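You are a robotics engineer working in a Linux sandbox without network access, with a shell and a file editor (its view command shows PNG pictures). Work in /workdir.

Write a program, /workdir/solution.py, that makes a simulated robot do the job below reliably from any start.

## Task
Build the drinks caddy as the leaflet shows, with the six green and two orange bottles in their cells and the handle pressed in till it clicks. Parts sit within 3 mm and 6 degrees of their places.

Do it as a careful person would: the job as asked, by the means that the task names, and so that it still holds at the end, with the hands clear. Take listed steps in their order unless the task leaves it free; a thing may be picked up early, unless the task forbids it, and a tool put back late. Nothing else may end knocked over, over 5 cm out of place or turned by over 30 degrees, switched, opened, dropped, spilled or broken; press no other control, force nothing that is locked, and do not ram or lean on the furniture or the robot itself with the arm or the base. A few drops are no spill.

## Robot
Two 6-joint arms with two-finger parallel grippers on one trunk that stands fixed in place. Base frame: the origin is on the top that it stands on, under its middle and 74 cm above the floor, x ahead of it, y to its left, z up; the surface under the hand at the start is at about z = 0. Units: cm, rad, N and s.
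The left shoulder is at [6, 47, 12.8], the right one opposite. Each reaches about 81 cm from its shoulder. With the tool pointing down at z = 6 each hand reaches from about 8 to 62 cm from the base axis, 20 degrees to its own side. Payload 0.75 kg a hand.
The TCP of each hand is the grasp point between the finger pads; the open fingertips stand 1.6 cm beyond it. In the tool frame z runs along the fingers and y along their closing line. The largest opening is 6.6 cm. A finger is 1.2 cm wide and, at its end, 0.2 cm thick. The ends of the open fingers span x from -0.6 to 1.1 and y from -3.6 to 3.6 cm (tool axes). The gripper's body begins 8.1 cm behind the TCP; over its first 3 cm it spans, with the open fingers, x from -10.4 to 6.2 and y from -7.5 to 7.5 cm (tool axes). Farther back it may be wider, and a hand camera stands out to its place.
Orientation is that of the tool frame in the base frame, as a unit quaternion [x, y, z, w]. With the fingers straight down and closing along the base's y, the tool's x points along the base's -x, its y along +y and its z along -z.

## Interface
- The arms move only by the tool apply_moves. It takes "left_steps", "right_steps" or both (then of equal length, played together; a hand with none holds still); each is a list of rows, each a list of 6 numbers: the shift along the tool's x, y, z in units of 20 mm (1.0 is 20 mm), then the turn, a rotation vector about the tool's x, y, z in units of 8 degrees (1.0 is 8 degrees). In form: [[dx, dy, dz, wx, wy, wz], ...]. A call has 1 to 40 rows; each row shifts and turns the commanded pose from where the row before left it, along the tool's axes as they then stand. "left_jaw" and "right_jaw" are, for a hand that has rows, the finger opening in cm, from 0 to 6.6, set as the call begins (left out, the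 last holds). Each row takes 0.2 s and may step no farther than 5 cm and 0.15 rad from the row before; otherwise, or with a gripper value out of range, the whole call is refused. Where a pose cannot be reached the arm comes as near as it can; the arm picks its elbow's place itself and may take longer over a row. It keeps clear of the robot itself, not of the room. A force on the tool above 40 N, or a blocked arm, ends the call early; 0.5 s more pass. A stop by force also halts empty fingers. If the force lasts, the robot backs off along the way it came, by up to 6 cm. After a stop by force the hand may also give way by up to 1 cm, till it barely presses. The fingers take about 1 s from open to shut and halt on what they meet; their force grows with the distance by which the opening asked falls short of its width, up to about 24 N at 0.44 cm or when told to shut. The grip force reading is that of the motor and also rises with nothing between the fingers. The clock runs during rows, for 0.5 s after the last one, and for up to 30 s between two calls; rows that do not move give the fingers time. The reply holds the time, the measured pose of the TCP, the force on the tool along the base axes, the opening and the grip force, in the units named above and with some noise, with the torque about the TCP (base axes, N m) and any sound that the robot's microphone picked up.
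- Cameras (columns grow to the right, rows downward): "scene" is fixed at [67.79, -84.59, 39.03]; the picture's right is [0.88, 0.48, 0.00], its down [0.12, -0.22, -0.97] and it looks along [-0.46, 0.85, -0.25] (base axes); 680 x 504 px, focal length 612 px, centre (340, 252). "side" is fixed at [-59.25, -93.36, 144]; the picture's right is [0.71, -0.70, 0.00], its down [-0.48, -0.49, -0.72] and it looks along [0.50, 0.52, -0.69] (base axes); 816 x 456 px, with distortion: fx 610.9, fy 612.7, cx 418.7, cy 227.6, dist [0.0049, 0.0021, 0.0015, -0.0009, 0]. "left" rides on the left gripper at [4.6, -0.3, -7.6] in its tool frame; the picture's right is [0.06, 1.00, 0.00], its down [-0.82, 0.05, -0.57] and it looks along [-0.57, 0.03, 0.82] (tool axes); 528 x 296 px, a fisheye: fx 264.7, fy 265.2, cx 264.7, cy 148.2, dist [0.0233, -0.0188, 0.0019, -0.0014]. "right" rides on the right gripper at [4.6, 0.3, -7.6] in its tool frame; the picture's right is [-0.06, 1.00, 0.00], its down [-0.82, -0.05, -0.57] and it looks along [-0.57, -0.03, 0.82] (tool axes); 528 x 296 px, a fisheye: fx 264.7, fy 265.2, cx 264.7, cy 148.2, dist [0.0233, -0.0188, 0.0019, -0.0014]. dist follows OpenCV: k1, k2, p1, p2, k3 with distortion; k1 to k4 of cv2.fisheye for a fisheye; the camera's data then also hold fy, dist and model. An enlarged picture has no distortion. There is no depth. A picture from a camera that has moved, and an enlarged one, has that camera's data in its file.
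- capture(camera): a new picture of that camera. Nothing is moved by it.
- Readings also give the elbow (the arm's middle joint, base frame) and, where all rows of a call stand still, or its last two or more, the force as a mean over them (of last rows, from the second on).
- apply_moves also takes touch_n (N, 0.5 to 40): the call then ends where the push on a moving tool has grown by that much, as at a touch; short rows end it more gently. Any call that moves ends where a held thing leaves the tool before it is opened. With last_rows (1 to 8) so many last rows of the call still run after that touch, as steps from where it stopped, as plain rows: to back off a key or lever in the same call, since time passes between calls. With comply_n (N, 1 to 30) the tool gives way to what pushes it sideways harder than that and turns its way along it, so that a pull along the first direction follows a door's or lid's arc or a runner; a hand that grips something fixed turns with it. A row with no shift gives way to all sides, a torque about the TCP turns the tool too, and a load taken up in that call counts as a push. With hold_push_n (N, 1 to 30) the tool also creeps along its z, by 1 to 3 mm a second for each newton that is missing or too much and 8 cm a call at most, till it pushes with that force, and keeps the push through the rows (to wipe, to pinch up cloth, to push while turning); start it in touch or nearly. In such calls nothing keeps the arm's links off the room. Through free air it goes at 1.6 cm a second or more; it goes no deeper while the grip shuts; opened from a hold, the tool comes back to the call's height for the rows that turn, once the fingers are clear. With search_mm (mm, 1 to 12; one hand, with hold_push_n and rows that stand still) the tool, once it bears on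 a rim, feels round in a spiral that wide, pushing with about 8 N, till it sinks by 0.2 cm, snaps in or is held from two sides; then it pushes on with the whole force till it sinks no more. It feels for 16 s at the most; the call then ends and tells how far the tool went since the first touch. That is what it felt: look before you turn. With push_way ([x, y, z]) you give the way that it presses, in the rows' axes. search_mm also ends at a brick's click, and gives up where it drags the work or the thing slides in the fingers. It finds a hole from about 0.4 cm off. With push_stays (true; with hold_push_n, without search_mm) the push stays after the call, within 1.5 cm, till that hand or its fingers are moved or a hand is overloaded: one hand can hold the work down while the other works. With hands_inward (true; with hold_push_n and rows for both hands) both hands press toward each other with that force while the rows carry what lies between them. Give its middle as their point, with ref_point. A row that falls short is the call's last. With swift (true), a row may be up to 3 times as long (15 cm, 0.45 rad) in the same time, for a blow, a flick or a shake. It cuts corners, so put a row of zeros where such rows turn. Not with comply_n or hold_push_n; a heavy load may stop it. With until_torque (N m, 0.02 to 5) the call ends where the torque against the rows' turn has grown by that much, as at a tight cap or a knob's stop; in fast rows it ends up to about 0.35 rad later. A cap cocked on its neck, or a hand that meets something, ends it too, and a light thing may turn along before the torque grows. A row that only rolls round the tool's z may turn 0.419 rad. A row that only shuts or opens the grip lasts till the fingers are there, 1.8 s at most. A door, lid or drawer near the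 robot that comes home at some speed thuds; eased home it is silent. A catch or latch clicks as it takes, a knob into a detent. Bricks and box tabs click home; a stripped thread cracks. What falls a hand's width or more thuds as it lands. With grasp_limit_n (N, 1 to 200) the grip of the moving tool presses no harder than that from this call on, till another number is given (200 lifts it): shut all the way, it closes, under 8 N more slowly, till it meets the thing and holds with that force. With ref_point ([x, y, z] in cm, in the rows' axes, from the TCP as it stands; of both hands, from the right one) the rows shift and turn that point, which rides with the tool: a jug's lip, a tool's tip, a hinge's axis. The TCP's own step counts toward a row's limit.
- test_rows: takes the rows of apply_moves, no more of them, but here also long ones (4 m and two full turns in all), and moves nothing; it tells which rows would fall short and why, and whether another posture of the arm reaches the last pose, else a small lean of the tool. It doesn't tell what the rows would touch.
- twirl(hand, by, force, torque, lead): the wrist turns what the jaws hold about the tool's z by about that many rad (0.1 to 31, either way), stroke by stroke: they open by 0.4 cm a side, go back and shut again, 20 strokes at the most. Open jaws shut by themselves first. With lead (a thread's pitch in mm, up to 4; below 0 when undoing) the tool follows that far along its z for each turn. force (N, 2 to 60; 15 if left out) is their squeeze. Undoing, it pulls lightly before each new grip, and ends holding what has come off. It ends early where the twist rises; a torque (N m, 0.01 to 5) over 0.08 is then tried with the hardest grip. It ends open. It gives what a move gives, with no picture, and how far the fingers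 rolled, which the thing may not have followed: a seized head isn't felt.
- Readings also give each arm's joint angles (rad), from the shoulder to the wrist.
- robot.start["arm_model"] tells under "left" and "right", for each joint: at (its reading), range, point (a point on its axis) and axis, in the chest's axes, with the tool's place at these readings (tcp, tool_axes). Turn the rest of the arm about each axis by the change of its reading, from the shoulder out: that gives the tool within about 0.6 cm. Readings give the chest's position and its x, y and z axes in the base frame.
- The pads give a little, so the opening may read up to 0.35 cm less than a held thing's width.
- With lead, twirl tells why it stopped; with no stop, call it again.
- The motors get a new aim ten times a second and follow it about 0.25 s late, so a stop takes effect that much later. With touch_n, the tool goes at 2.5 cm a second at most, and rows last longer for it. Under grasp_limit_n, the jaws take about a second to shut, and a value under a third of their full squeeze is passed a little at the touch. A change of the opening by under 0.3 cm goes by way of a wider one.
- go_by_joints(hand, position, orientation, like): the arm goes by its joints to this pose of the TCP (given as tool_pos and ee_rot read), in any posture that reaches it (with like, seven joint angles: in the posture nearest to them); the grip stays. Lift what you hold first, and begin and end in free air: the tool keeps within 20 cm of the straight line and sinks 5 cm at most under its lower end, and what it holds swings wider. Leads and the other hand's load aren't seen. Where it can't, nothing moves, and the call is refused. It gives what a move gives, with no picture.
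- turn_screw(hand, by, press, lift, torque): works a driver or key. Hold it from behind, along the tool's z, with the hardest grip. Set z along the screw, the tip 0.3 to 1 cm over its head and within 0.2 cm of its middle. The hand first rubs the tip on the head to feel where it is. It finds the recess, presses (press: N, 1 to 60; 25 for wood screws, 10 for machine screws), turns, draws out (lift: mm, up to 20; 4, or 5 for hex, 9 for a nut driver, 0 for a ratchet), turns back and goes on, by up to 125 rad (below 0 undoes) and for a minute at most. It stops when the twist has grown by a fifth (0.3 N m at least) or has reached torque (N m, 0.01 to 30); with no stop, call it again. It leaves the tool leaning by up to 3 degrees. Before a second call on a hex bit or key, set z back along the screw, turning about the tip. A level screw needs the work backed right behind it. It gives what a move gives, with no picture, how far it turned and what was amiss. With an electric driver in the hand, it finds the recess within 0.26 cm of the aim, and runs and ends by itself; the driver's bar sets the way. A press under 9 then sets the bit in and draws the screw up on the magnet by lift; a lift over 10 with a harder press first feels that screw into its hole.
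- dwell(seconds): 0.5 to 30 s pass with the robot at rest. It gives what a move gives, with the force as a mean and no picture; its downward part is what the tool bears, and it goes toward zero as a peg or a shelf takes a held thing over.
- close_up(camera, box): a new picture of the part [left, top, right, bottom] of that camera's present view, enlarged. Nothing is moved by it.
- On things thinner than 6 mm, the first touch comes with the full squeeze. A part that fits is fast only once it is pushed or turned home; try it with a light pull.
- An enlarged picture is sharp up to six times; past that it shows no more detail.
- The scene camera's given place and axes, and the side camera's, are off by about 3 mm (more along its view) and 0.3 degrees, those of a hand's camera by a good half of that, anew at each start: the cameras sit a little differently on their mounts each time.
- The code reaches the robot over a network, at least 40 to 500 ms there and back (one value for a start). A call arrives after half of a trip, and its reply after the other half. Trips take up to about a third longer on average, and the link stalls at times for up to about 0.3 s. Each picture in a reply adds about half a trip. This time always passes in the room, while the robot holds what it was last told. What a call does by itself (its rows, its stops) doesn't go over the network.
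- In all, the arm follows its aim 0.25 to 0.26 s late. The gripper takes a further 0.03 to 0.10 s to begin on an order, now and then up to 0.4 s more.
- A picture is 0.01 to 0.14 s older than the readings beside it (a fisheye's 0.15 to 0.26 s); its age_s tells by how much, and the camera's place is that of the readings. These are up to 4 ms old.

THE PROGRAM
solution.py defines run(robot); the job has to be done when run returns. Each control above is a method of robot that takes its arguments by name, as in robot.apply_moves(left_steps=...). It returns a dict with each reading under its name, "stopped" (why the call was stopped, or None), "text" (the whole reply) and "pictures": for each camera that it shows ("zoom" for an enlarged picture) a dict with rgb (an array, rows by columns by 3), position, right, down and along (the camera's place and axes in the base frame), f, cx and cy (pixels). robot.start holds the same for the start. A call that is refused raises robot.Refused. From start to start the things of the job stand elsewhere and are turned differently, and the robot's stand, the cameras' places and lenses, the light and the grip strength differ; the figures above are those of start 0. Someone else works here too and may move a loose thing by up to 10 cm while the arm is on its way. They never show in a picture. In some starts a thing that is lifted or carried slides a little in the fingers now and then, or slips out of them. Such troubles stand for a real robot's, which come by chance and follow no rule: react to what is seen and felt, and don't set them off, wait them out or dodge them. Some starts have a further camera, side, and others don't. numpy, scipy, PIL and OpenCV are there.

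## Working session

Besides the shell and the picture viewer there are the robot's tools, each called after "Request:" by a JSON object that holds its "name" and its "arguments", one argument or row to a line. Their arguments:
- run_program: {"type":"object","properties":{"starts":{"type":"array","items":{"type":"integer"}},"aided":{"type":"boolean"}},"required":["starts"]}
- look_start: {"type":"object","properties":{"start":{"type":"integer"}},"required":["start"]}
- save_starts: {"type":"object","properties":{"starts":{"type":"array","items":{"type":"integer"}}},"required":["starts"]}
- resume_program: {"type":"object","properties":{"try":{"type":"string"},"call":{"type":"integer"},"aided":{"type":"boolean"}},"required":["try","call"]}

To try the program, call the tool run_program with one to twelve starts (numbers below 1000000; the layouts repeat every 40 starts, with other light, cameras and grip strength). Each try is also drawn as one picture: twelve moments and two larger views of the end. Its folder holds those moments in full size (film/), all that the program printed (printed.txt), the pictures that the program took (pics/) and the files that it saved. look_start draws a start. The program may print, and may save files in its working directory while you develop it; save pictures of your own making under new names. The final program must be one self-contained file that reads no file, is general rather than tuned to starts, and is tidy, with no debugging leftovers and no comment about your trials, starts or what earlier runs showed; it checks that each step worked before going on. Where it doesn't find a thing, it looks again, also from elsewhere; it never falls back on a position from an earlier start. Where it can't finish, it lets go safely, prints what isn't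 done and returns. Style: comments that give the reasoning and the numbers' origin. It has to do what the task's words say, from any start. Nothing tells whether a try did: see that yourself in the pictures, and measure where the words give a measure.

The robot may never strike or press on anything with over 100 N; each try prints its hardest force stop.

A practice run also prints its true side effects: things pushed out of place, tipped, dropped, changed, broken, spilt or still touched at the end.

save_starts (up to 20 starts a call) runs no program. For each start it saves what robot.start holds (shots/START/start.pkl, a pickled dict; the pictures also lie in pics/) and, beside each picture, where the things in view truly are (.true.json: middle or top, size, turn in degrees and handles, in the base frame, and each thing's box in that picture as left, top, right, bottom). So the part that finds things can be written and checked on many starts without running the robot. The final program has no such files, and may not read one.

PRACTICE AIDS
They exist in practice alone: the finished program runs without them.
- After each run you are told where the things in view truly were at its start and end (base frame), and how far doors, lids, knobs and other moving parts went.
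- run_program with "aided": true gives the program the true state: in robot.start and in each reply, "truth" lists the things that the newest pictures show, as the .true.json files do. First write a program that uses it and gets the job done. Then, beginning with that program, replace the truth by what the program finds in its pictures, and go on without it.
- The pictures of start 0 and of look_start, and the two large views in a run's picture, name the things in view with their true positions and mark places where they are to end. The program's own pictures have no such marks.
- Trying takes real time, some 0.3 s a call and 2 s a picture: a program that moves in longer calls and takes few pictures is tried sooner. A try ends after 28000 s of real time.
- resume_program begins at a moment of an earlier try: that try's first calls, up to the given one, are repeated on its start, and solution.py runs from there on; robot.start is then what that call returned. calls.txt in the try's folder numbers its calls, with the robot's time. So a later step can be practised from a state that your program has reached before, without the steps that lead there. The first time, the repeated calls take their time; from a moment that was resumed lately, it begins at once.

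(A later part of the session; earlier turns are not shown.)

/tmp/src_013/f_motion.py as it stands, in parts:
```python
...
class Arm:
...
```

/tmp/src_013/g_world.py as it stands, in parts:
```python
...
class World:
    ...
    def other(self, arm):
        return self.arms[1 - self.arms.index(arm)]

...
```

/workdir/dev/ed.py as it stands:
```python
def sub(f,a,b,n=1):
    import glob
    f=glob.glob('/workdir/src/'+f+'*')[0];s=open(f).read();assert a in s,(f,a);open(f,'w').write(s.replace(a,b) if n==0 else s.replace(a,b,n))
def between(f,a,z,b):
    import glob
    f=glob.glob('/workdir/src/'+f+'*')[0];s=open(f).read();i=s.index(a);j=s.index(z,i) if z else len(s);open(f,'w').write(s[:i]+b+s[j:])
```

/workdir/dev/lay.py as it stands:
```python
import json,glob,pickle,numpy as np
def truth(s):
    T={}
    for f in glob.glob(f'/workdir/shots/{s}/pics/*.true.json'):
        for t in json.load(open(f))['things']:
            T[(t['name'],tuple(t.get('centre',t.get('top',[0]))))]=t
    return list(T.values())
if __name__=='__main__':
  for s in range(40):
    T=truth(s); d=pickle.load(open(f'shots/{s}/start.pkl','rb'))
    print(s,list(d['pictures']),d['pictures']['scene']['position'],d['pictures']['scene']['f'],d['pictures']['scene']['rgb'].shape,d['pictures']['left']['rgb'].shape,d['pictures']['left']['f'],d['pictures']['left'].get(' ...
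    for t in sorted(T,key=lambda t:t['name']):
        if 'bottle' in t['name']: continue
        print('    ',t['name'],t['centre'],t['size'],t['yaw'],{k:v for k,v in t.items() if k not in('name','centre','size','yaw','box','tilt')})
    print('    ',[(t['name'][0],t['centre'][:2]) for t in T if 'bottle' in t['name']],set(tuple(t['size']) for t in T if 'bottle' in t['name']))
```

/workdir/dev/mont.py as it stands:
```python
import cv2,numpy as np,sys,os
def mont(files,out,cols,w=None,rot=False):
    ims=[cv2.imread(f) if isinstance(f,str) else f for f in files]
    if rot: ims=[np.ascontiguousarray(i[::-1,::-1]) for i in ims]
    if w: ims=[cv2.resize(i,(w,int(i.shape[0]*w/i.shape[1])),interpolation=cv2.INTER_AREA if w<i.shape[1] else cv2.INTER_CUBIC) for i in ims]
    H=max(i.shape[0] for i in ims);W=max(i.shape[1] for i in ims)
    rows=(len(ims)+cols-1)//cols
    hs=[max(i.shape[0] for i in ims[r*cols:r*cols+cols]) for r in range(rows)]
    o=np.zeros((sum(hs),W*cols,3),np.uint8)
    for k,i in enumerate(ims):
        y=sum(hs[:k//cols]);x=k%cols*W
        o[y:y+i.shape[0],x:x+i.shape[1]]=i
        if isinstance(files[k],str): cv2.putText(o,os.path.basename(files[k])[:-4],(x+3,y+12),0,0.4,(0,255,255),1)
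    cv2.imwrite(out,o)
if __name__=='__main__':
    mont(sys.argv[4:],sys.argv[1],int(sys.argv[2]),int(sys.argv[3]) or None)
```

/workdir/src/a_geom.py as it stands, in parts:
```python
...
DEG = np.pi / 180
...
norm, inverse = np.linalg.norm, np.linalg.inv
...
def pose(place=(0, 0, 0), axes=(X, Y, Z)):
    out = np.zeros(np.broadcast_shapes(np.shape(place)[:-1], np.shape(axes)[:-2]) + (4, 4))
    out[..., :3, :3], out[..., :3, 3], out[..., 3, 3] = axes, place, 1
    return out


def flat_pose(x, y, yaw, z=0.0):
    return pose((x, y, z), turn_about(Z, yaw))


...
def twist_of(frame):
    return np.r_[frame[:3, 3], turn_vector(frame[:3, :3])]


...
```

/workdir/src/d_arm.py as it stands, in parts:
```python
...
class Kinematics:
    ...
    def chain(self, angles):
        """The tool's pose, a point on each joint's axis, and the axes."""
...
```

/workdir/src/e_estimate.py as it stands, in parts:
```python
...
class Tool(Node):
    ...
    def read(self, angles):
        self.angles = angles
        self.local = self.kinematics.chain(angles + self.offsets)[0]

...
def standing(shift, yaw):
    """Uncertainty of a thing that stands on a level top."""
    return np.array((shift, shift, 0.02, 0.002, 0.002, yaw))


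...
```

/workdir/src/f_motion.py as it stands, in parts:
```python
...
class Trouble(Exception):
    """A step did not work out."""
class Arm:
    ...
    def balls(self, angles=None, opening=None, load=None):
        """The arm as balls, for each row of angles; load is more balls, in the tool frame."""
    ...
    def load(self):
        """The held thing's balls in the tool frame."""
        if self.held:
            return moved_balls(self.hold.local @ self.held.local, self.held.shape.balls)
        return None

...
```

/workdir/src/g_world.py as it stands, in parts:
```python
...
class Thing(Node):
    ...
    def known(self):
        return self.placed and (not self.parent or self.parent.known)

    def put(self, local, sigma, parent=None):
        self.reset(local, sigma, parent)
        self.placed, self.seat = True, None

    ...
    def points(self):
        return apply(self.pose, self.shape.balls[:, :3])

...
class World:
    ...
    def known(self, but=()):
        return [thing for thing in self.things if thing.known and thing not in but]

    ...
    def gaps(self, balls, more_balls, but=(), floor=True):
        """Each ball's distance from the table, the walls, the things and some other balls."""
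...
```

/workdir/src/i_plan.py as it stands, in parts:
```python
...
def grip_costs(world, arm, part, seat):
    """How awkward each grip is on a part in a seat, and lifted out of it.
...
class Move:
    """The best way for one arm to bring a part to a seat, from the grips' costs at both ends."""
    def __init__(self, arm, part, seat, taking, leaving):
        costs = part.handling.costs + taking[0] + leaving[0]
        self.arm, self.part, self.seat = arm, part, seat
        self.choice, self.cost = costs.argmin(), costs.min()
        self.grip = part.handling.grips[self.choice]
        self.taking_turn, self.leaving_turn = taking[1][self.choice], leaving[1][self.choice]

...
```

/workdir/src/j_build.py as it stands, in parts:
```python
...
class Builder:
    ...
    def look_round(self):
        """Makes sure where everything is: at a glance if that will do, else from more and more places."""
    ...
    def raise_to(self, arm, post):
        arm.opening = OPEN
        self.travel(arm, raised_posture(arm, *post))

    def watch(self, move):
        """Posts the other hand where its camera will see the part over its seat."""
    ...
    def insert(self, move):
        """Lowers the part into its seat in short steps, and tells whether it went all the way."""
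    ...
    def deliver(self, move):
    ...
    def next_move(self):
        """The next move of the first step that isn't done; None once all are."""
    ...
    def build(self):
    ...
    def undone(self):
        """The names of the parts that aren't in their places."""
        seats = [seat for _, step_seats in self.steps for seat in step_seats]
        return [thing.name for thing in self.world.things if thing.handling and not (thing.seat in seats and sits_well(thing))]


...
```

```bash
cd /workdir && cat src/j_*; cat dev/plansim.py dev/common.py dev/log.py dev/build.py dev/surv.py
```

```text
# --------------------------------------------------------------------------
# The job
# --------------------------------------------------------------------------

# Where a hand looks round from, above everything on the table: distance from its shoulder, and the
# bearings of the arm and of the camera toward the middle. Each round looks from other places.
SURVEY_HEIGHT = 34
ROUNDS = (((38, 55, 30), (27, 80, 75), (24, 40, 30), (11, 0, 80), (11, 0, 35), (11, 0, -5)),
          ((24, 10, 15), (36, 15, 70), (37, 45, 110), (36, 70, 20), (22, 75, -15), (13, 30, 55)))
PARKED = (11, 0, 35)
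CONTACT = 7.0                   # N upward; in free air, friction alone reads up to about 3
SETBACKS = 14                   # how many things may go wrong before the job is given up


def raised_posture(arm, reach, waist, bearing):
    inward = -np.sign(arm.kinematics.shoulder[1]) * DEG
    place = turn(inward * waist * Z) @ (reach, 0, SURVEY_HEIGHT - arm.kinematics.shoulder[2])
    return arm.kinematics.solve(pose(place, pointing(inward * bearing, 0.0)))


def sits_well(part):
    """Whether a part is within the task's 3 mm and 6 degrees of its seat."""
    miss = apply(part.local, part.shape.middle) - apply(part.seat.local, part.shape.middle)
    return norm(miss) < 0.3 and part.local[2, 2] > np.cos(6 * DEG)


class Builder:
    def __init__(self, robot):
        self.world = World(robot)
        self.steps = []
        self.move = self.origin = None                  # the move under way, and the seat that its part came from
        self.shunned = collections.defaultdict(float)   # for an arm and a part, extra costs of its grips
        self.visits = collections.Counter()             # how often each part has been set down

    # ---- looking

    def survey(self, posts):
        """Views from the fixed cameras, and from each free hand at each of the posts."""
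        world, shots = self.world, []

        def capture(camera):
            picture = world.robot.capture(camera=camera.name)["pictures"][camera.name]
            camera.learn_tint(picture)
            shots.append((picture, camera, [arm.tool.angles for arm in world.arms]))

        for arm, post in itertools.product(world.arms, posts):
            if not arm.held:
                with contextlib.suppress(Trouble):
                    self.raise_to(arm, post)
                    capture(world.cameras[arm.side])
        for camera in world.fixed_cameras if posts else world.cameras.values():
            capture(camera)
        return [View(*shot) for shot in shots]

    def look_round(self):
        """Makes sure where everything is: at a glance if that will do, else from more and more places."""
        world, views = self.world, []
        for posts in ((),) * bool(world.known()) + ROUNDS:
            views += self.survey(posts)
            confirm(world, views, world.free_standing())
            find_missing(world, views)
            self.record('survey')  #DEV
            if not world.missing():
                return
        raise Trouble("the %s can't be found" % world.missing()[0].name)

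    def record(self, what):  #DEV
        keep('state', what, [(t.name, t.known, t.pose) for t in self.world.things], {n: c.pose for n, c in self.world.cameras.items()}, self.world.robot_balls())  #DEV

    def views_of(self, points, fixed=True):
        """Enlarged views of some points, by the hands' cameras and perhaps the fixed ones."""
        views = [self.world.shoot(camera, points) for camera in self.world.cameras.values() if fixed or camera.arm]
        return [view for view in views if view]

    def check_scene(self, move):
        """Just before a grip: is the part still there, and everything else?"""
        world, part = self.world, move.part
        views = [world.shoot(camera, part.points() if camera.arm is move.arm else None)
                 for camera in world.cameras.values() if camera.arm is not move.arm.other]
        views = [view for view in views if view]
        confirm(world, views, world.free_standing())
        if part.parent and part.known:
            track(world, views, part, part, (evenly(0.03, 0.003), evenly(0.6, 0.06)))
        self.record('before ' + part.name)  #DEV
        if world.missing():
            raise Trouble("the %s isn't where it was" % world.missing()[0].name)

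    def check_part(self, move, nudge, fixed=True):
        """Measures the part, held or let go, against its seat's holder, which may have been nudged so far."""
        world, part, holders = self.world, move.part, [move.seat.holder] * bool(move.seat.holder)
        views = self.views_of(np.vstack([part.points()] + [holder.points()[::6] for holder in holders]), fixed)
        confirm(world, views, holders, nudge)
        if move.arm.held:
            seen = track(world, views, part, move.arm.hold, (gripped(0.05, 0.01), gripped(0.6, 0.1), gripped(1.5, 0.3)))
        else:
            seen = track(world, views, part, part, (standing(0.15, 0.003), evenly(0.8, 0.08)))
        self.record(('load ' if move.arm.held else 'after ') + part.name)  #DEV
        note('  miss', self.miss(move), 'hold', twist_of(move.arm.hold.local) / evenly(1, DEG))  #DEV
        if world.missing():
            raise Trouble("the %s isn't where it was" % world.missing()[0].name)
        return seen

    def miss(self, move):  #DEV
        return twist_of(inverse(move.over_seat(0)) @ move.part.pose) / evenly(1, DEG)  #DEV

    # ---- getting about

    def travel(self, arm, goal):
        if not arm.reaches(goal, -0.6 * JOINT_SLACK):
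            raise Trouble("the %s arm can't reach that far" % arm.side)
        if not arm.anchored:
            arm.anchor()
        length = effort(arm.tool.angles, goal)
        if length > 0.3:
            vias = route(self.world, arm, goal)
            if not vias:
                raise Trouble("there is no free way for the %s arm" % arm.side)
            arm.follow(vias, BRISK if length > 15 else CAREFUL)

    def raise_to(self, arm, post):
        arm.opening = OPEN
        self.travel(arm, raised_posture(arm, *post))

    def watch(self, move):
        """Posts the other hand where its camera will see the part over its seat."""
        world, arm, part = self.world, move.arm, move.part
        hover = move.over_seat(move.seat.depth + HOVER)
        stations = arm.solve(np.array([hover @ move.grip, move.over_seat(0) @ move.grip, move.over_seat(OVERHEAD) @ move.grip,
                                       move.grip_pose(), move.grip_pose() @ BACK_OFF]))
        stations = np.vstack([stations, np.linspace(stations[2], stations[4], 6)[1:-1], arm.tool.angles])
        busy = arm.balls(stations, part.handling.width, moved_balls(inverse(move.grip), part.shape.balls))
        groups = [apply(hover, part.shape.balls[:, :3]), world.caddy.points()[::6]]
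        arm.other.opening = OPEN
        for posture in lookouts(world, arm.other, groups, busy, [part, world.caddy])[:4]:
            with contextlib.suppress(Trouble):
                return self.travel(arm.other, posture)
        self.raise_to(arm.other, PARKED)

    # ---- one move

    def take(self, move):
        arm, part = move.arm, move.part
        arm.opening = part.handling.opening
        for _ in range(3):
            self.travel(arm, arm.solve(move.grip_pose() @ BACK_OFF))
            self.check_scene(move)
            if norm((move.grip_pose() @ BACK_OFF - arm.tool.pose)[:3, 3]) < 1.2:
                break
        arm.settle(move.grip_pose() @ BACK_OFF, 0.35, tries=2)
        arm.glide(move.grip_pose() @ pose(-2.8 * Z))
        arm.glide(move.grip_pose())
        arm.settle(move.grip_pose(), 0.15)
        # The pads centre the part along their closing line; the rest of the miss stays in the hold.
        slid = twist_of(inverse(arm.tool.pose) @ move.grip_pose()) * (1, 0, 1, 0, 1, 0)
        arm.set_jaws(0.0)
        note('grip', part.name, arm.width, slid, twist_of(inverse(arm.tool.pose) @ move.grip_pose()))  #DEV
        if not arm.grips(part):
            raise Trouble("the fingers missed the " + part.name)
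        self.origin = part.seat or present_seat(part)
        arm.hold.reset(twist_pose(slid), gripped(0.15, 0.02), arm.tool)
        part.put(inverse(move.grip), evenly(0, 0), arm.hold)
        arm.held = part
        arm.glide(shifted(arm.tool.pose, (self.origin.depth + HOVER - 0.6) * Z))

    def bring(self, move):
        """Carries the part to its seat, and stops for a look while it is still above what the holder holds."""
        arm, hover = move.arm, move.seat.depth + HOVER
        top = max([hover] + [2 * part.shape.half[2] + 1.7 for part in self.world.contents(move.seat.holder)])
        goals = arm.solve(arm.holding_at(move.over_seat(np.linspace(top, hover, 5))))
        room = self.world.gaps(arm.balls(goals), arm.other.balls()[0], [move.part]).min(1)
        fit = arm.reaches(goals, 0.03) & (room > 1.5)
        self.travel(arm, goals[fit.argmax() if fit.any() else -1])

    def line_up(self, move, nudge):
        """Looks and moves till the part hovers over its seat."""
        for first in (True, False, False):
            if not self.check_part(move, nudge if first else 0.01, fixed=first) and first:
                raise Trouble("the %s doesn't show in the fingers" % move.part.name)
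            hover = move.over_seat(move.seat.depth + HOVER)
            if np.abs(move.part.points() - apply(hover, move.part.shape.balls[:, :3])).max() < 1.0:
                break
            self.travel(move.arm, move.arm.solve(move.arm.holding_at(hover)))

    def lower(self, move, height, sway=False, free=False):
        """Lowers the held part to a height over its seat, and tells whether it got there unhindered."""
        arm = move.arm
        if sway:
            heights = np.linspace(move.height(), height, move.part.handling.sway_rows + 1)[1:]
            arm.play(arm.sway(arm.solve(arm.holding_at(move.over_seat(heights)))), free)
        else:
            arm.glide(arm.holding_at(move.over_seat(height)), SLOW, free)
        note('  lower', height, self.miss(move), arm.force)  #DEV
        return move.height() - height < 1.0 and arm.force[2] < CONTACT

    def insert(self, move):
        """Lowers the part into its seat in short steps, and tells whether it went all the way."""
        arm, part, depth = move.arm, move.part, move.seat.depth
        arm.clicked = False
        for height in (depth + 2.0, depth + 1.1, depth + 0.4):
            self.lower(move, height, free=True)
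        # The slots have less play than the arm has error, so the part sways till it is past every rim.
        for height in np.arange(depth - 0.5, max(min(depth, RIM - FLOOR) - 1.7, 0.3), -0.8):
            if not self.lower(move, height, sway=True):
                return False
        if part.handling is not BOTTLE_HANDLING:
            # A long part that catches at one end pivots in the fingers, with too little force to be felt.
            self.check_part(move, 0.1, fixed=False)
            if part.pose[2, 2] < np.cos(3 * DEG):
                return False
        if not all(self.lower(move, level) for level in np.arange(0.4, height - 0.3, 1.1)[::-1]):
            return False
        if part.handling is BOTTLE_HANDLING:
            arm.settle(arm.holding_at(move.over_seat(0.35)), 0.12, tries=2)     # a cell has 2 mm of play each way
        if part is self.world.handle and move.seat.holder is self.world.caddy:
            return self.press_home(move)
        for height in (0.0, -0.3, -0.6, -0.9):
            if not self.lower(move, height) or move.height() < 0.12:
                break
        return move.height() < 0.5

    def press_home(self, move):
        """Presses the handle in; its catches take at about 5 N, and twice that makes sure of both."""
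        arm = move.arm
        for height in np.arange(-0.1, -2.6, -0.4):
            self.lower(move, height)
            if arm.force[2] > (10 if arm.clicked else 22):
                break
        self.lower(move, 0.0)
        return arm.clicked

    def deliver(self, move):
        arm, part = move.arm, move.part
        self.bring(move)
        for attempt in range(3):
            self.line_up(move, 0.2 if attempt else 0.03)
            if self.insert(move):
                break
            note('JAM', part.name)  #DEV
            arm.glide(shifted(arm.tool.pose, (move.seat.depth + HOVER - move.height()) * Z))
        else:
            raise Trouble("the %s won't go in" % part.name)
        arm.set_jaws(part.handling.opening)
        arm.held = None
        part.put_in(move.seat, move.leaving_turn)
        self.visits[part, move.seat] += 1
        arm.glide(arm.tool.pose @ BACK_OFF)
        self.check_part(move, 0.2)

    # ---- when something has gone wrong

    def withdraw(self, arm):
        """Frees a hand from where it got stuck: with its load straight up, without it back along the fingers."""
        if arm.held and not arm.grips(arm.held):
            arm.held.placed, arm.held = False, None
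        if arm.held:
            arm.glide(shifted(arm.tool.pose, max(0.5, FLOOR + PLATE_HEIGHT + 1 - arm.held.pose[2, 3]) * Z))
        elif arm is self.move.arm:
            arm.set_jaws(self.move.part.handling.opening)
            if self.world.gaps(arm.balls(), NO_BALLS).min() < 1.5:
                arm.glide(arm.tool.pose @ BACK_OFF)

    def recover(self):
        """Gets clear and looks round; a part that is still held goes to its seat, or else back to where it came from."""
        move = self.move
        if move:
            with contextlib.suppress(Trouble):
                self.withdraw(move.arm)
            for arm in (move.arm, move.arm.other):
                with contextlib.suppress(Trouble):
                    if not arm.held:
                        self.raise_to(arm, PARKED)
        self.look_round()
        if move and move.arm.held:
            only = np.where(np.arange(len(move.part.handling.grips)) == move.choice, 0, np.inf)
            seats = [move.seat] * (self.visits[move] < 2) + [self.origin]
            self.visits[move] += 1
            for seat in seats:
                leaving = grip_costs(self.world, move.arm, move.part, seat)
                onward = Move(move.arm, move.part, seat, (only, [pose()] * len(only)), leaving)
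                if np.isfinite(onward.cost):
                    break
            self.deliver(onward)

    def let_go(self, arm):
        """The last resort: lowers the load till something bears it, and opens."""
        with contextlib.suppress(Trouble):
            for _ in range(int(arm.held.points()[:, 2].min()) + 1):
                if arm.force[2] < CONTACT:
                    arm.glide(shifted(arm.tool.pose, -Z), SLOW, free=False)
        arm.set_jaws(arm.held.handling.opening)
        arm.held.put(arm.held.pose, evenly(0, 0))
        arm.held = None
        arm.glide(arm.tool.pose @ BACK_OFF)

    # ---- the whole

    def plan_steps(self):
        """The leaflet's steps, each with its parts and their seats; the orange bottles fill the pair of cells at one end."""
        world, caddy = self.world, self.world.caddy
        end = 1 if caddy.pose[1, 0] < 0 else -1         # the caddy's ends are alike; the right one is nearer the bottles
        cells = [Seat(caddy, pose((end * x * PITCH, y * PITCH, FLOOR)), PLATE_HEIGHT)
                 for x in (-1.5, -0.5, 0.5, 1.5) for y in (-0.5, 0.5)]
        return [([world.long], [Seat(caddy, pose(FLOOR * Z), RIM - FLOOR)]),
                (world.shorts, [Seat(caddy, flat_pose(x, 0, np.pi / 2, FLOOR), RIM - FLOOR) for x in (-PITCH, 0, PITCH)]),
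                (world.greens, cells[:6]), (world.oranges, cells[6:]),
                ([world.handle], [Seat(caddy, pose(SOCKET_FLOOR * Z), SOCKET_TOP - SOCKET_FLOOR)])]

    def next_move(self):
        """The next move of the first step that isn't done; None once all are."""
        for parts, seats in self.steps:
            seated = [part for part in parts if part.seat in seats]
            for part in seated:
                # The handle has clicked, so it is home and locked.
                if not sits_well(part) and part is not self.world.handle and self.visits[part, part.seat] < 3:
                    return choose_move(self.world, [part], [part.seat], [], self.shunned)
            if len(seated) < len(parts):
                free = [seat for seat in seats if all(part.seat is not seat for part in seated)]
                return choose_move(self.world, [part for part in parts if part not in seated], free, seated, self.shunned)
        return None

    def allowed(self, move):
        """Next to its own base, the robot keeps more distance than the hand needs, so it is asked about the grip."""
        arm, tool = move.arm, move.grip_pose()
        outward = (tool[:3, 3] - arm.kinematics.shoulder) * (1, 1, 0)
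        if norm(outward) > 23:
            return True
        if arm.opening != move.part.handling.opening:
            arm.set_jaws(move.part.handling.opening)
        return not arm.guarded(shifted(tool, -0.3 * unit(outward)))

    def work(self):
        self.steps = self.steps or self.plan_steps()
        while True:
            self.move = move = self.next_move()
            if not move:
                return
            note('MOVE', move.part.name, move.arm.side, move.cost, move.part.pose[:2, 3], move.seat.pose[:2, 3], move.grip[:3, 3], move.grip[:3, 2])  #DEV
            if self.allowed(move):
                self.watch(move)
                self.take(move)
                self.deliver(move)
            else:
                self.shunned[move.arm, move.part] += 20 * (np.arange(len(move.part.handling.grips)) == move.choice)

    def build(self):
        for _ in range(SETBACKS):
            try:
                self.recover()
                self.work()
                break
            except (Trouble, self.world.robot.Refused) as trouble:
                print("Setback:", trouble)
                note('TROUBLE', trouble)  #DEV
                if self.move:
                    # Another time, the part is gripped from another direction.
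                    alike = self.move.part.handling.grips[:, :3, 2] @ self.move.grip[:3, 2] > np.cos(15 * DEG)
                    self.shunned[self.move.arm, self.move.part] += 1.5 * alike
        for arm in self.world.arms:
            with contextlib.suppress(Trouble):
                if arm.held:
                    self.let_go(arm)
                self.raise_to(arm, PARKED)

    def undone(self):
        """The names of the parts that aren't in their places."""
        seats = [seat for _, step_seats in self.steps for seat in step_seats]
        return [thing.name for thing in self.world.things if thing.handling and not (thing.seat in seats and sits_well(thing))]


def run(robot):
    builder = Builder(robot)
    builder.build()
    undone = builder.undone()
    print("Not in place: " + ", ".join(undone) if undone else "The caddy is built.")
"""Runs the planning on an ideal robot with true places (no vision, no physics)."""
from surv import *
import common
class Ideal:
    def __init__(s,n):
        s.start=pickle.load(open(f'shots/{n}/start.pkl','rb'));s.rows=0
def send(self,commands):
    self.robot.rows+=len(commands)+3;self.command=commands[-1];return {'text':''}
def play(self,path,free=True):
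    T=self.kinematics.chain(np.vstack([self.tool.angles,path]))[0];st=np.array([twist_of(x) for x in inverse(T[:-1])@T[1:]])
    assert norm(st[:,:3],axis=1).max()<4.3 and norm(st[:,3:],axis=1).max()<.125
    self.send(list(path));self.tool.read(path[-1]);self.width=self.opening or self.width;return {'text':''}
def jaws(self,o): self.opening=o;self.width=o or B.cur.handling.width
Arm.send=send;Arm.play=play;Arm.set_jaws=jaws
common.refine=common.track=lambda *a,**k:1.
class B(Builder):
    def views_of(s,*a,**k): return []
    def survey(s):
        w=s.world;put_truth(w,s.T);w.leaflet.put(flat_pose(*s.leaf,0),standing(0,0))
    def carry_out(s,m):
        B.cur=m.part;s.out.append('%s%s%d:%.0f'%(m.part.name[0] if m.seat.parent else '>',m.arm.side[0].upper(),round(np.degrees(np.arcsin(m.grip[0,2]))),m.cost));super().carry_out(m)
if __name__=='__main__':
  for n in map(int,[a for a in sys.argv[1:] if a!='-v']):
    N=[];common.note=print if '-v' in sys.argv else lambda *a:N.append(a)
    r=Ideal(n);b=B(r);b.T=truth(n);b.out=[];t=time.time()
    put_truth(b.world,b.T);P=np.vstack([x.points() for x in [b.world.long,b.world.rack]]);S=b.world.stand.points()
    y=max(38,P[:,1].max()-12);b.leaf=(max(66,P[:,0].max()+12,S[S[:,1]>y-23][:,0].max(initial=0)+11),y)
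    try: b.build();res='ok'
    except Trouble as e: res='FAIL '+str(e)
    print(n,res,' '.join(b.out),'| %ds cpu %ds'%(r.rows*.2,time.time()-t),'gap %.1f'%min([a[-1] for a in N if a[0]=='  route']+[9]),'look %.2f'%min([a[-1] for a in N if a[0]=='  lookouts']+[9]),flush=True)
import sys,os,glob,json,pickle,time
sys.path.insert(0,'/workdir/dev')
for _f in sorted(glob.glob('/workdir/src/*.py')): exec(compile(open(_f).read(),_f,'exec'))
def note(*a): pass
def keep(*a): pass
from mont import mont
np.set_printoptions(precision=2,suppress=True,linewidth=170)
def load_run(d):
    L=pickle.load(open(d+'/log.pkl','rb'));fs=sorted(glob.glob(d+'/pics/*.png'),key=lambda f:int(os.path.basename(f).split('_')[0]))
    for c,p in L[0][2]['pictures'].items(): p['file']=f'{d}/pics/000_{c}.png'
    fs=[f for f in fs if not os.path.basename(f).startswith('000_')];k=0
    for n,a,r in L[1:]:
        for c,p in r['pictures'].items():
            if k<len(fs):
                assert fs[k].endswith(c+'.png'),(fs[k],c);p['file']=fs[k]
            k+=1
    return L
def with_rgb(p):
    p=dict(p);p['rgb']=np.ascontiguousarray(cv2.imread(p['file'])[...,::-1]);return p
def cam_pose(p):
    U,_,V=np.linalg.svd(np.c_[p['right'],p['down'],p['along']]);return pose(p['position'],U@V)
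nothing=lambda P:np.zeros(len(P),bool)
def draw(im,lens,shape,placed,hidden=nothing,col=(255,0,255),k=1):
    t=Trace(lens,shape,placed,hidden,4.0)
    for p in t.pixels: cv2.circle(im,tuple(np.rint(((p+.5)*k-.5)*16).astype(int)),8,col,-1,cv2.LINE_AA,4)
import pickle as _pickle
_notes=[];_kept=[];_robot=None
def note(*a):
    with np.printoptions(precision=2,suppress=True,linewidth=200):
        _notes.append('[%d] '%(len(_robot.log)-1 if _robot else 0)+' '.join('%.2f'%x if isinstance(x,(float,np.floating)) else str(x) for x in a))
def keep(*a): _kept.append((len(_robot.log)-1 if _robot else 0,)+a)
class Logged:
    """Development only: records every call and reply."""
    def __init__(s,robot):
        s._r=robot;s.start=robot.start;s.Refused=robot.Refused;s.log=[('start',{},s._slim(robot.start))]
    def _slim(s,r):
        r=dict(r);r['pictures']={k:{a:b for a,b in v.items() if a!='rgb'} for k,v in r.get('pictures',{}).items()};return r
    def __getattr__(s,n):
        def f(**k):
            r=getattr(s._r,n)(**k);s.log.append((n,k,s._slim(r)));return r
        return f
    def save(s):
        _pickle.dump(s.log,open('log.pkl','wb'));_pickle.dump(_kept,open('kept.pkl','wb'));open('notes.txt','w').write('\n'.join(_notes)+'\n')
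"""build.py [final | dev EXTRA.py ...]"""
import sys,glob,re
src=''.join(open(f).read() for f in sorted(glob.glob('/workdir/src/*.py')))
if sys.argv[1]=='final':
    src=''.join(l for l in src.splitlines(True) if not l.rstrip().endswith('#DEV'))
else:
    src+='\n'+open('/workdir/dev/log.py').read()
    for f in sys.argv[2:]: src+='\n'+open(f).read()
    src+='''
_run=run
def run(robot):
    global _robot
    _robot=robot=Logged(robot)
    try: _run(robot)
    except BaseException:
        import traceback;note(traceback.format_exc());raise
    finally: robot.save()
'''
open('/workdir/solution.py','w').write(src)
print(len(src.splitlines()),'lines')
from common import *
from lay import truth
class Fake:
    def __init__(s,start):
        s.start=dict(start);s.start['pictures']={k:with_rgb(v) for k,v in start['pictures'].items()}
TABLE=np.array([(x,y,0) for x in np.arange(10,62,2.) for y in np.arange(-46,48,2.)])
def table_tints(cam,p):
    lens=Lens(p);px=lens.project(apply(inverse(camera_pose(p)),TABLE));px=px[lens.shows(px)]
    rgb=sample(cv2.blur(np.float32(p['rgb']),(3,3)),px[None])[0];g=rgb.sum(1)
    return tints(rgb[g>0.8*np.percentile(g,90)])
def load(d,skip=()):
    L=load_run(d);w=World(Fake(L[0][2]));shots=[]
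    for n,a,r in L[1:]:
        if n=='apply_moves':
            for arm in w.arms: arm.read(r)
        elif a['camera'] not in skip:
            p=with_rgb(list(r['pictures'].values())[0]);cam=w.cameras[a['camera']]
            if n=='capture': cam.table_tints.append(table_tints(cam,p))
            shots.append((cam,p,[arm.tool.angles for arm in w.arms]))
    V=[]
    for cam,p,q in shots:
        for arm,x in zip(w.arms,q): arm.tool.read(x)
        V.append(View(p,cam,w.arms));V[-1].file=p['file']
    return w,V,truth(int(d.split('start')[1])%40)
def put_truth(w,T,s=0.1):
    g=lambda n:sorted([t for t in T if n in t['name']],key=lambda t:t['centre'][0])
    for n,things,z in(('drinks',[w.caddy],0),('divider holder',[w.rack],0),('caddy handle',[w.stand],0),('caddy handle',[w.handle],.8),('long',[w.long],.8),('short',w.shorts,.8),('lime',w.greens,0),('orange',w.oranges,0)):
        for t,th in zip(g(n),things): th.put(flat_pose(*t['centre'][:2],t['yaw']*DEG,z),standing(s,.01))
def overlay(w,v,things=None,k=1):
    im=cv2.imread(v.file)
    if k!=1: im=cv2.resize(im,None,fx=k,fy=k,interpolation=cv2.INTER_CUBIC)
    with w.as_in(v):
        for t in things or w.known([w.leaflet]): draw(im,v.lens,t.shape,inverse(v.camera.pose)@t.pose,w.hider(v.camera,t),k=k)
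    return im
def calibrate(w,V,show=False):
    for things in([w.caddy],w.known()):
        for v in V:
            if v.camera.arm: v.camera.arm.tool.loosen(np.full(6,.002))
            o=[]
            for t in things:
                m=w.match(v,t)
                if m:
                    o.append('%s %.2f/%d'%(t.name[:2]+t.name[-2:],m.support,m.count))
                    if m.support>.5 and m.count>40: w.accept(v,t,m)
            if show: print(os.path.basename(v.file),*o)
if __name__=='__main__':
    w,V,T=load(sys.argv[1]);put_truth(w,T);t=time.time();calibrate(w,V,True);print(time.time()-t)
    for c in w.cameras.values(): print(c.name,np.median(np.vstack(c.table_tints),0))
    mont([overlay(w,v) for v in V[:15]],'view/a.png',3,528)
```

```bash
cd /workdir && cat dev/lay.py dev/det.py dev/ed.py dev/ov.py dev/pics.py dev/mstat.py; cat dev/replay.py; cat dev/rp.sh
```

```text
import json,glob,pickle,numpy as np
def truth(s):
    T={}
    for f in glob.glob(f'/workdir/shots/{s}/pics/*.true.json'):
        for t in json.load(open(f))['things']:
            T[(t['name'],tuple(t.get('centre',t.get('top',[0]))))]=t
    return list(T.values())
if __name__=='__main__':
  for s in range(40):
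    T=truth(s); d=pickle.load(open(f'shots/{s}/start.pkl','rb'))
    print(s,list(d['pictures']),d['pictures']['scene']['position'],d['pictures']['scene']['f'],d['pictures']['scene']['rgb'].shape,d['pictures']['left']['rgb'].shape,d['pictures']['left']['f'],d['pictures']['left'].get('model'),d['chest position'],d['arm_model']['left']['point'][1])
    for t in sorted(T,key=lambda t:t['name']):
        if 'bottle' in t['name']: continue
        print('    ',t['name'],t['centre'],t['size'],t['yaw'],{k:v for k,v in t.items() if k not in('name','centre','size','yaw','box','tilt')})
    print('    ',[(t['name'][0],t['centre'][:2]) for t in T if 'bottle' in t['name']],set(tuple(t['size']) for t in T if 'bottle' in t['name']))
from surv import *
import common
def detect(w,V):
    find(w,V,[w.caddy])
    find(w,V,[w.stand],[(w.handle,pose(BOARD*Z),(.2,.05,.02,.015,.002,.005))])
    find(w,V,[w.rack],[(p,pose((0,y,BOARD)),(.15,.05,.02,.02,.002,.008)) for p,y in zip([w.long]+w.shorts,RACK_PLACES)])
    find(w,V,w.greens);find(w,V,w.oranges);find_leaflet(w,V)
def errors(w,T):
    o=[]
    for n,things in(('drinks',[w.caddy]),('caddy handle',[w.handle]),('long',[w.long]),('short',w.shorts),('lime',w.greens),('orange',w.oranges),('leaflet',[w.leaflet])):
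        e=[min([norm(th.pose[:2,3]-t['centre'][:2]) for th in things if th.known]+[99]) for t in T if n in t['name']]
        if e: o.append('%s %.2f'%(n[-6:],max(e)))
    return ' '.join(o)
if __name__=='__main__':
    D=[a for a in sys.argv[1:] if 'runs' in a] or sorted(glob.glob('runs/010_*'))
    if '-v' in sys.argv: common.note=print
    for d in D:
        w,V,T=load(d,['side'] if '-s' in sys.argv else[]);t=time.time();detect(w,V)
        print(d,errors(w,T),w.leaflet.pose[:2,3],round(yaw_of(w.leaflet.pose)/DEG),'%.0fs'%(time.time()-t))
def sub(f,a,b,n=1):
    import glob
    f=glob.glob('/workdir/src/'+f+'*')[0];s=open(f).read();assert a in s,(f,a);open(f,'w').write(s.replace(a,b) if n==0 else s.replace(a,b,n))
def between(f,a,z,b):
    import glob
    f=glob.glob('/workdir/src/'+f+'*')[0];s=open(f).read();i=s.index(a);j=s.index(z,i) if z else len(s);open(f,'w').write(s[:i]+b+s[j:])
"""ov.py RUN cols width call...: draws the estimate recorded at each call on the pictures taken just before"""
from common import *
L=load_run(sys.argv[1]);Kp=pickle.load(open(sys.argv[1]+'/kept.pkl','rb'))
class R: start=dict(L[0][2],pictures={k:with_rgb(v) for k,v in L[0][2]['pictures'].items()})
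w=World(R);ims=[]
for c in map(int,sys.argv[4:]):
    st=[k for k in Kp if k[1]=='state' and k[0]>=c][0];c=st[0]
    for t,(n,kn,P) in zip(w.things,st[3]):
        t.put(P,evenly(0,0))
        if not kn: t.put(pose((0,0,-999)),evenly(0,0))
    i=c
    while L[i-1][2]['pictures']: i-=1
    for i in range(i,c+1):
        p=with_rgb(list(L[i][2]['pictures'].values())[0]);im=p['rgb'][...,::-1].copy();C=st[4][L[i][1]['camera']]
        for t in w.known([w.leaflet]): draw(im,Lens(p),t.shape,inverse(C)@t.pose,lambda P:w.hidden(C[:3,3],apply(t.pose,P),st[5],[t]))
        ms=[k for k in Kp if k[0]==c and k[1]=='match' and k[2]==L[i][1]['camera']]
        cv2.putText(im,'%d '%i+' '.join('%s%.2f/%d'%(k[3][0],k[4],k[5]) for k in ms[::2]),(4,24),0,im.shape[1]/800,(0,255,255),2);ims.append(im)
mont(ims,'view/a.png',int(sys.argv[2]),int(sys.argv[3]))
"""pics.py RUN cols width call..."""
from common import *
L=load_run(sys.argv[1]);F=[list(L[int(i)][2]['pictures'].values())[0]['file'] for i in sys.argv[4:] if L[int(i)][2]['pictures']]
mont(F,'view/a.png',int(sys.argv[2]),int(sys.argv[3]))
import sys,re,numpy as np,collections
np.set_printoptions(precision=2,suppress=True,linewidth=170)
D=collections.defaultdict(list)
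for f in sys.argv[1:]:
    last=None
    for l in open(f+'/notes.txt'):
        if 'MOVE' in l: name=l.split()[2].replace('orange','green');k=0;last=None
        m=re.search(r'(lower \S+|miss) \[([^\]]*)\]',l)
        if m:
            v=np.array(m.group(2).split(),float)
            if m.group(1)=='miss':
                if last is not None: D[name,k,'change'].append(v-last)
                D[name,k,'miss'].append(v*[1,1,0,1,1,1]);k+=1
            last=v
for k in sorted(D): A=np.array(D[k]);print(k,len(A),'rms',np.sqrt((A**2).mean(0)),'max',abs(A).max(0))
"""replay.py RUN [k=v ...]: runs the filter again on a recorded try"""
from common import *
import common
def replay(run,a0=0,a1=.0005,fs=.2,fa=.005,fl=.5,f0=.005,verbose=1,last=1,dump=0):
    M=[];way={}
    L=load_run(run);Kp=pickle.load(open(run+'/kept.pkl','rb'));ST={k[0]:k for k in Kp if k[1]=='state'}
    class R: start=dict(L[0][2],pictures={k:with_rgb(v) for k,v in L[0][2]['pictures'].items()})
    b=Builder(R);w=b.world;A={a.side:a for a in w.arms};pend=[];part=None;out=[]
    def views():
        V=[]
        for cam,p,post in pend: V.append(View(p,cam,w.arms));V[-1].postures=post
        pend.clear();return V
    for i,(n,a,r) in enumerate(L):
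        if n in('apply_moves','go_by_joints'):
            arm=A[a.get('hand') or [k for k in a if k.endswith('steps')][0][:-6]];q=arm.tool.angles;jaw=a.get(arm.side+'_jaw',6.6)
            if jaw==0 and not arm.held:
                rel=inverse(arm.tool.pose)@part.pose;G=(flat_pose(0,0,np.arange(0,6.28,part.shape.period/(15 if 'bottle' in part.name else 1)))[:,None]@part.handling.grips).reshape(-1,4,4)
                D=rel@G;g=G[np.argmin(norm(D[:,:3,3],axis=1)+10*norm(turn_vector(D[:,:3,:3]),axis=1))]
                arm.hold.reset(twist_pose(twist_of(rel@g)*(1,0,1,0,1,0)),gripped(.15,.02),arm.tool);part.put(inverse(g),evenly(0,0),arm.hold);arm.held=part;k=0
            elif jaw>0 and arm.held:
                seat=min((s for ps,ss in b.steps() for s in ss if part in ps),key=lambda s:norm(s.pose[:3,3]-part.pose[:3,3]));arm.held=None
                if norm(seat.pose[:3,3]-part.pose[:3,3])<3: part.put(seat.local,(.1,.1,.05,.015,.015,.005),w.caddy)
                else: part.put(flat_pose(*part.pose[:2,3],0),standing(.4,0))
            [x.read(r) for x in w.arms];arm.tool.parent.fade(np.exp(-f0-abs(q-arm.tool.angles).max()/fl),evenly(fs,fa));arm.tool.loosen(np.full(6,a0+a1*np.sqrt(min(abs(q-arm.tool.angles).max(),1))))
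        elif r['pictures'] and i:
            cam=w.cameras[a['camera']];p=with_rgb(list(r['pictures'].values())[0])
            if i<=min(ST): cam.learn_tint(p)
            pend.append((cam,p,[x.tool.angles for x in w.arms]))
        if n=='apply_moves': d=arm.tool.angles-q;way[arm.side]=np.clip(way.get(arm.side,0)+d/.004,-1,1)
        if dump and i-1 in ST:
            for v in V:
                for t in (w.caddy,w.rack,w.stand,w.handle,*w.greens,*w.oranges):
                    if t.parent and not(t is w.handle and t.parent is w.stand): continue
                    snap=w.estimator.snapshot();t.loosen(evenly(.15,.005));m=w.match(v,t);w.estimator.restore(snap);c=v.camera
                    if m and m.support>.55 and m.count>(70 if 'bottle' not in t.name else 35):
                        M.append(dict(i=i-1,what=what,k=k if what[0]=='l' else 0,cam=c.name,t=w.things.index(t),placed=m.placed,info=m.information,pull=m.pull,P=t.pose,C=c.local,sup=m.support,n=m.count,
                          **(dict(q=v.postures[w.arms.index(c.arm)],mass=masses[c.name],way=ways[c.name],off=c.arm.tool.offsets) if c.arm else {})))
        if i in ST:
            ways=dict(way);masses={a.side:a.held.handling.mass if a.held else 0 for a in w.arms}
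            what=ST[i][2];V=views()
            if what=='survey': find_missing(w,V);continue
            if what.startswith('before'):
                tip=apply(arm.tool.pose,5*Z);part=min((t for t in w.things if t.name==what[7:]),key=lambda t:t.shape.distance(apply(inverse(t.pose),tip)))
                f=lambda:part.pose[:3,:3]@apply(inverse(part.pose)@arm.tool.pose,5*Z);p0=f()
                refine(w,V,[t for t in(w.caddy,part.parent) if t]);s=track(w,V,part,part,(standing(.03,.002),standing(1.,.1)));p1=f()
                snap=w.estimator.snapshot();part.loosen((.5,.5,.5,.005,.005,.001));s2=refine(w,[v for v in V if v.camera.arm is arm],[part]);p2=f();w.estimator.restore(snap)
                out.append(('before',part.name[0],s,p1-p0,p2-p1))
                if verbose: print(i,arm.side[0],part.name[0],'%.2f'%s,p1-p0,'own %.2f'%s2,p2-p1,'sh',twist_of(shifted(arm.tool.parent.parent.pose,-arm.kinematics.shoulder))/evenly(1,DEG),'off',arm.tool.offsets/DEG)
            else:
                k+=1
                if k==4 and not last: continue
                f=lambda:(inverse(w.caddy.pose)@part.pose)[:3,3];p0=f()
                track(w,V,w.caddy,w.caddy,(standing(*np.array([1,1/12])*[.03,.01,.1,.2][min(k,4)-1]),));p1=f()
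                s=track(w,V,part,arm.hold,(gripped(.05,.01),gripped(.8,.15)));out.append(('load%d'%k,part.name[0],s,p1-p0,f()-p1))
                if verbose>2 or verbose>1 and k==1: print('   ',i,'%.2f'%s,p1-p0,f()-p1,f(),twist_of(arm.hold.local)/evenly(1,DEG))
    if dump: pickle.dump(M,open(run+'/matches.pkl','wb'))
    for key in sorted({(o[0],o[1] in 'go') for o in out}):
        O=[o for o in out if (o[0],o[1] in 'go')==key];rms=lambda j:np.sqrt(np.mean([o[j]**2 for o in O],0))
        print(key,len(O),'sup %.2f min %.2f'%(np.mean([o[2] for o in O]),min(o[2] for o in O)),rms(3),rms(4))
if __name__=='__main__': replay(sys.argv[1],**{k:float(v) for k,v in(a.split('=') for a in sys.argv[2:])})
# rp.sh "RUNS" args
export OMP_NUM_THREADS=1; R=$1; shift
echo $R | tr ' ' '\n' | xargs -P2 -I{} sh -c "python3 dev/replay.py runs/{} $* > /tmp/rp_{} 2>&1"; for r in $R; do echo "== $r"; cat /tmp/rp_$r; done
```

```bash
cd /workdir && cat > /tmp/e.py <<'EOF'
import sys;sys.path.insert(0,'dev')
from ed import *
between('j_','        self.look_round()\n        if move and move.arm.held:','    def let_go','''        self.look_round()
        if move and move.arm.held:
            self.move = self.onward(move)
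            self.watch(self.move)
            self.deliver(self.move)

    def onward(self, move):
        """How to go on with a part in hand: to its seat once more, and after that back to where it came from."""
        held = np.where(np.arange(len(move.part.handling.grips)) == move.choice, 0, np.inf)
        for seat in (self.origin, move.seat) if move.resumed else (move.seat, self.origin):
            onward = Move(move.arm, move.part, seat, (held, [pose()] * len(held)),
                          grip_costs(self.world, move.arm, move.part, seat))
            onward.resumed = True
            if np.isfinite(onward.cost):
                return onward
        raise Trouble("there is nowhere to put the " + move.part.name)

''')
sub('j_','"""Gets clear and looks round; a part that is still held goes to its seat, or else back to where it came from."""','"""Gets clear, looks round, and sets down a part that is still held."""')
sub('i_','        self.arm, self.part, self.seat = arm, part, seat\n','        self.arm, self.part, self.seat, self.resumed = arm, part, seat, False\n')
sub('j_','''            self.move = move = self.next_move()
''','''            self.move = None
            self.move = move = self.next_move()
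''')
sub('j_','''        if norm(outward) > 23:
            return True''','''        if norm(outward) > 23 or move.cost > BARRED:
            return True''')
sub('j_','+= 20 * (np.arange','+= BARRED * (np.arange')
sub('j_','SETBACKS = 14','BARRED = 50.0                   # added to the cost of a grip that the robot would refuse, so that it comes last\nSETBACKS = 14')
EOF
python3 /tmp/e.py
cat > dev/plansim.py <<'EOF'
"""Runs the planning on an ideal robot with true places (no vision, no physics)."""
from common import *
from lay import truth
import common
class Refused(Exception): pass
class Ideal:
    Refused=Refused
    def __init__(s,n):
        s.start=pickle.load(open(f'shots/{n}/start.pkl','rb'));s.rows=0
def put_truth(w,T,s=0.1):
    g=lambda n:sorted([t for t in T if n in t['name']],key=lambda t:t['centre'][0])
    for n,things in(('drinks',[w.caddy]),('divider holder',[w.rack]),('caddy handle',[w.stand]),('lime',w.greens),('orange',w.oranges)):
        for t,th in zip(g(n),things): th.put(flat_pose(*t['centre'][:2],t['yaw']*DEG),standing(s,.01))
    if norm(w.long.pose[:2,3]-g('long')[0]['centre'][:2])>3: w.rack.local=w.rack.local@flat_pose(0,0,np.pi)
def put_leaflet(w):
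    P=np.vstack([x.points() for x in [w.long,w.rack]]);S=w.stand.points()
    y=max(38,P[:,1].max()-12);w.leaflet.put(flat_pose(max(66,P[:,0].max()+12,S[S[:,1]>y-23][:,0].max(initial=0)+11),y,0),standing(0,0))
def send(self,commands):
    self.robot.rows+=len(commands)+3;self.command=commands[-1]
def play(self,path,free=True):
    T=self.kinematics.chain(np.vstack([self.tool.angles,path]))[0];st=np.array([twist_of(x) for x in inverse(T[:-1])@T[1:]])
    assert norm(st[:,:3],axis=1).max()<4.3 and norm(st[:,3:],axis=1).max()<.125
    if B.true and not B.me.world.known(): B.low=min(B.low,B.true.gaps(self.balls(path),self.other.balls()[0]).min())
    self.send(list(path));self.tool.read(path[-1]);self.width=self.opening or self.width;self.clicked=True
def jaws(self,o): self.opening=o;self.width=o or B.me.move.part.handling.width;self.robot.rows+=9
def anchor(self): self.anchored=True
def patch():
    Arm.send=send;Arm.play=play;Arm.set_jaws=jaws;Arm.anchor=anchor;Arm.guarded=lambda *a:False
    common.refine=common.track=lambda *a,**k:1.;common.confirm=lambda *a,**k:None
    def fm(w,v):
        if not w.known(): put_truth(w,B.me.T);put_leaflet(w)
    common.find_missing=fm;World.shoot=lambda *a,**k:None
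class B(Builder):
    true=None
    def survey(s,posts):
        for arm,post in itertools.product(s.world.arms,posts):
            if not arm.held: s.raise_to(arm,post)
        return []
    def take(s,m):
        s.out.append('%s%s%d:%.0f'%(m.part.name[0] if m.seat.holder else '>',m.arm.side[0].upper(),round(np.degrees(np.arcsin(m.grip[0,2]))),m.cost));super().take(m)
if __name__=='__main__':
  patch()
  for n in map(int,[a for a in sys.argv[1:] if a!='-v']):
    N=[];common.note=print if '-v' in sys.argv else lambda *a:N.append(a)
    r=Ideal(n);b=B.me=B(r);b.T=truth(n);b.out=[];t=time.time();B.true=World(r);put_truth(B.true,b.T);put_leaflet(B.true);B.low=9
    b.build()
    print(n,b.undone() or 'ok',' '.join(b.out),'| %ds cpu %ds'%(r.rows*.2,time.time()-t),'surv %.1f gap %.1f'%(B.low,min([a[-1] for a in N if a[0]=='  route']+[9])),'look %.2f'%min([a[-1] for a in N if a[0]=='  lookouts']+[9]),flush=True)
EOF
export OMP_NUM_THREADS=1; time python3 dev/plansim.py 0 2>&1 | tail -20
```

```text
0 ok lL0:0 sL-10:1 sL-10:1 sL-10:1 gR50:5 gR50:5 gR40:3 gL40:4 gL30:2 gL30:2 oR40:3 oR30:2 hL40:5 | 780s cpu 18s surv 5.0 gap 1.0 look -0.18
real	0m18.688s
user	0m18.410s
sys	0m0.188s
```

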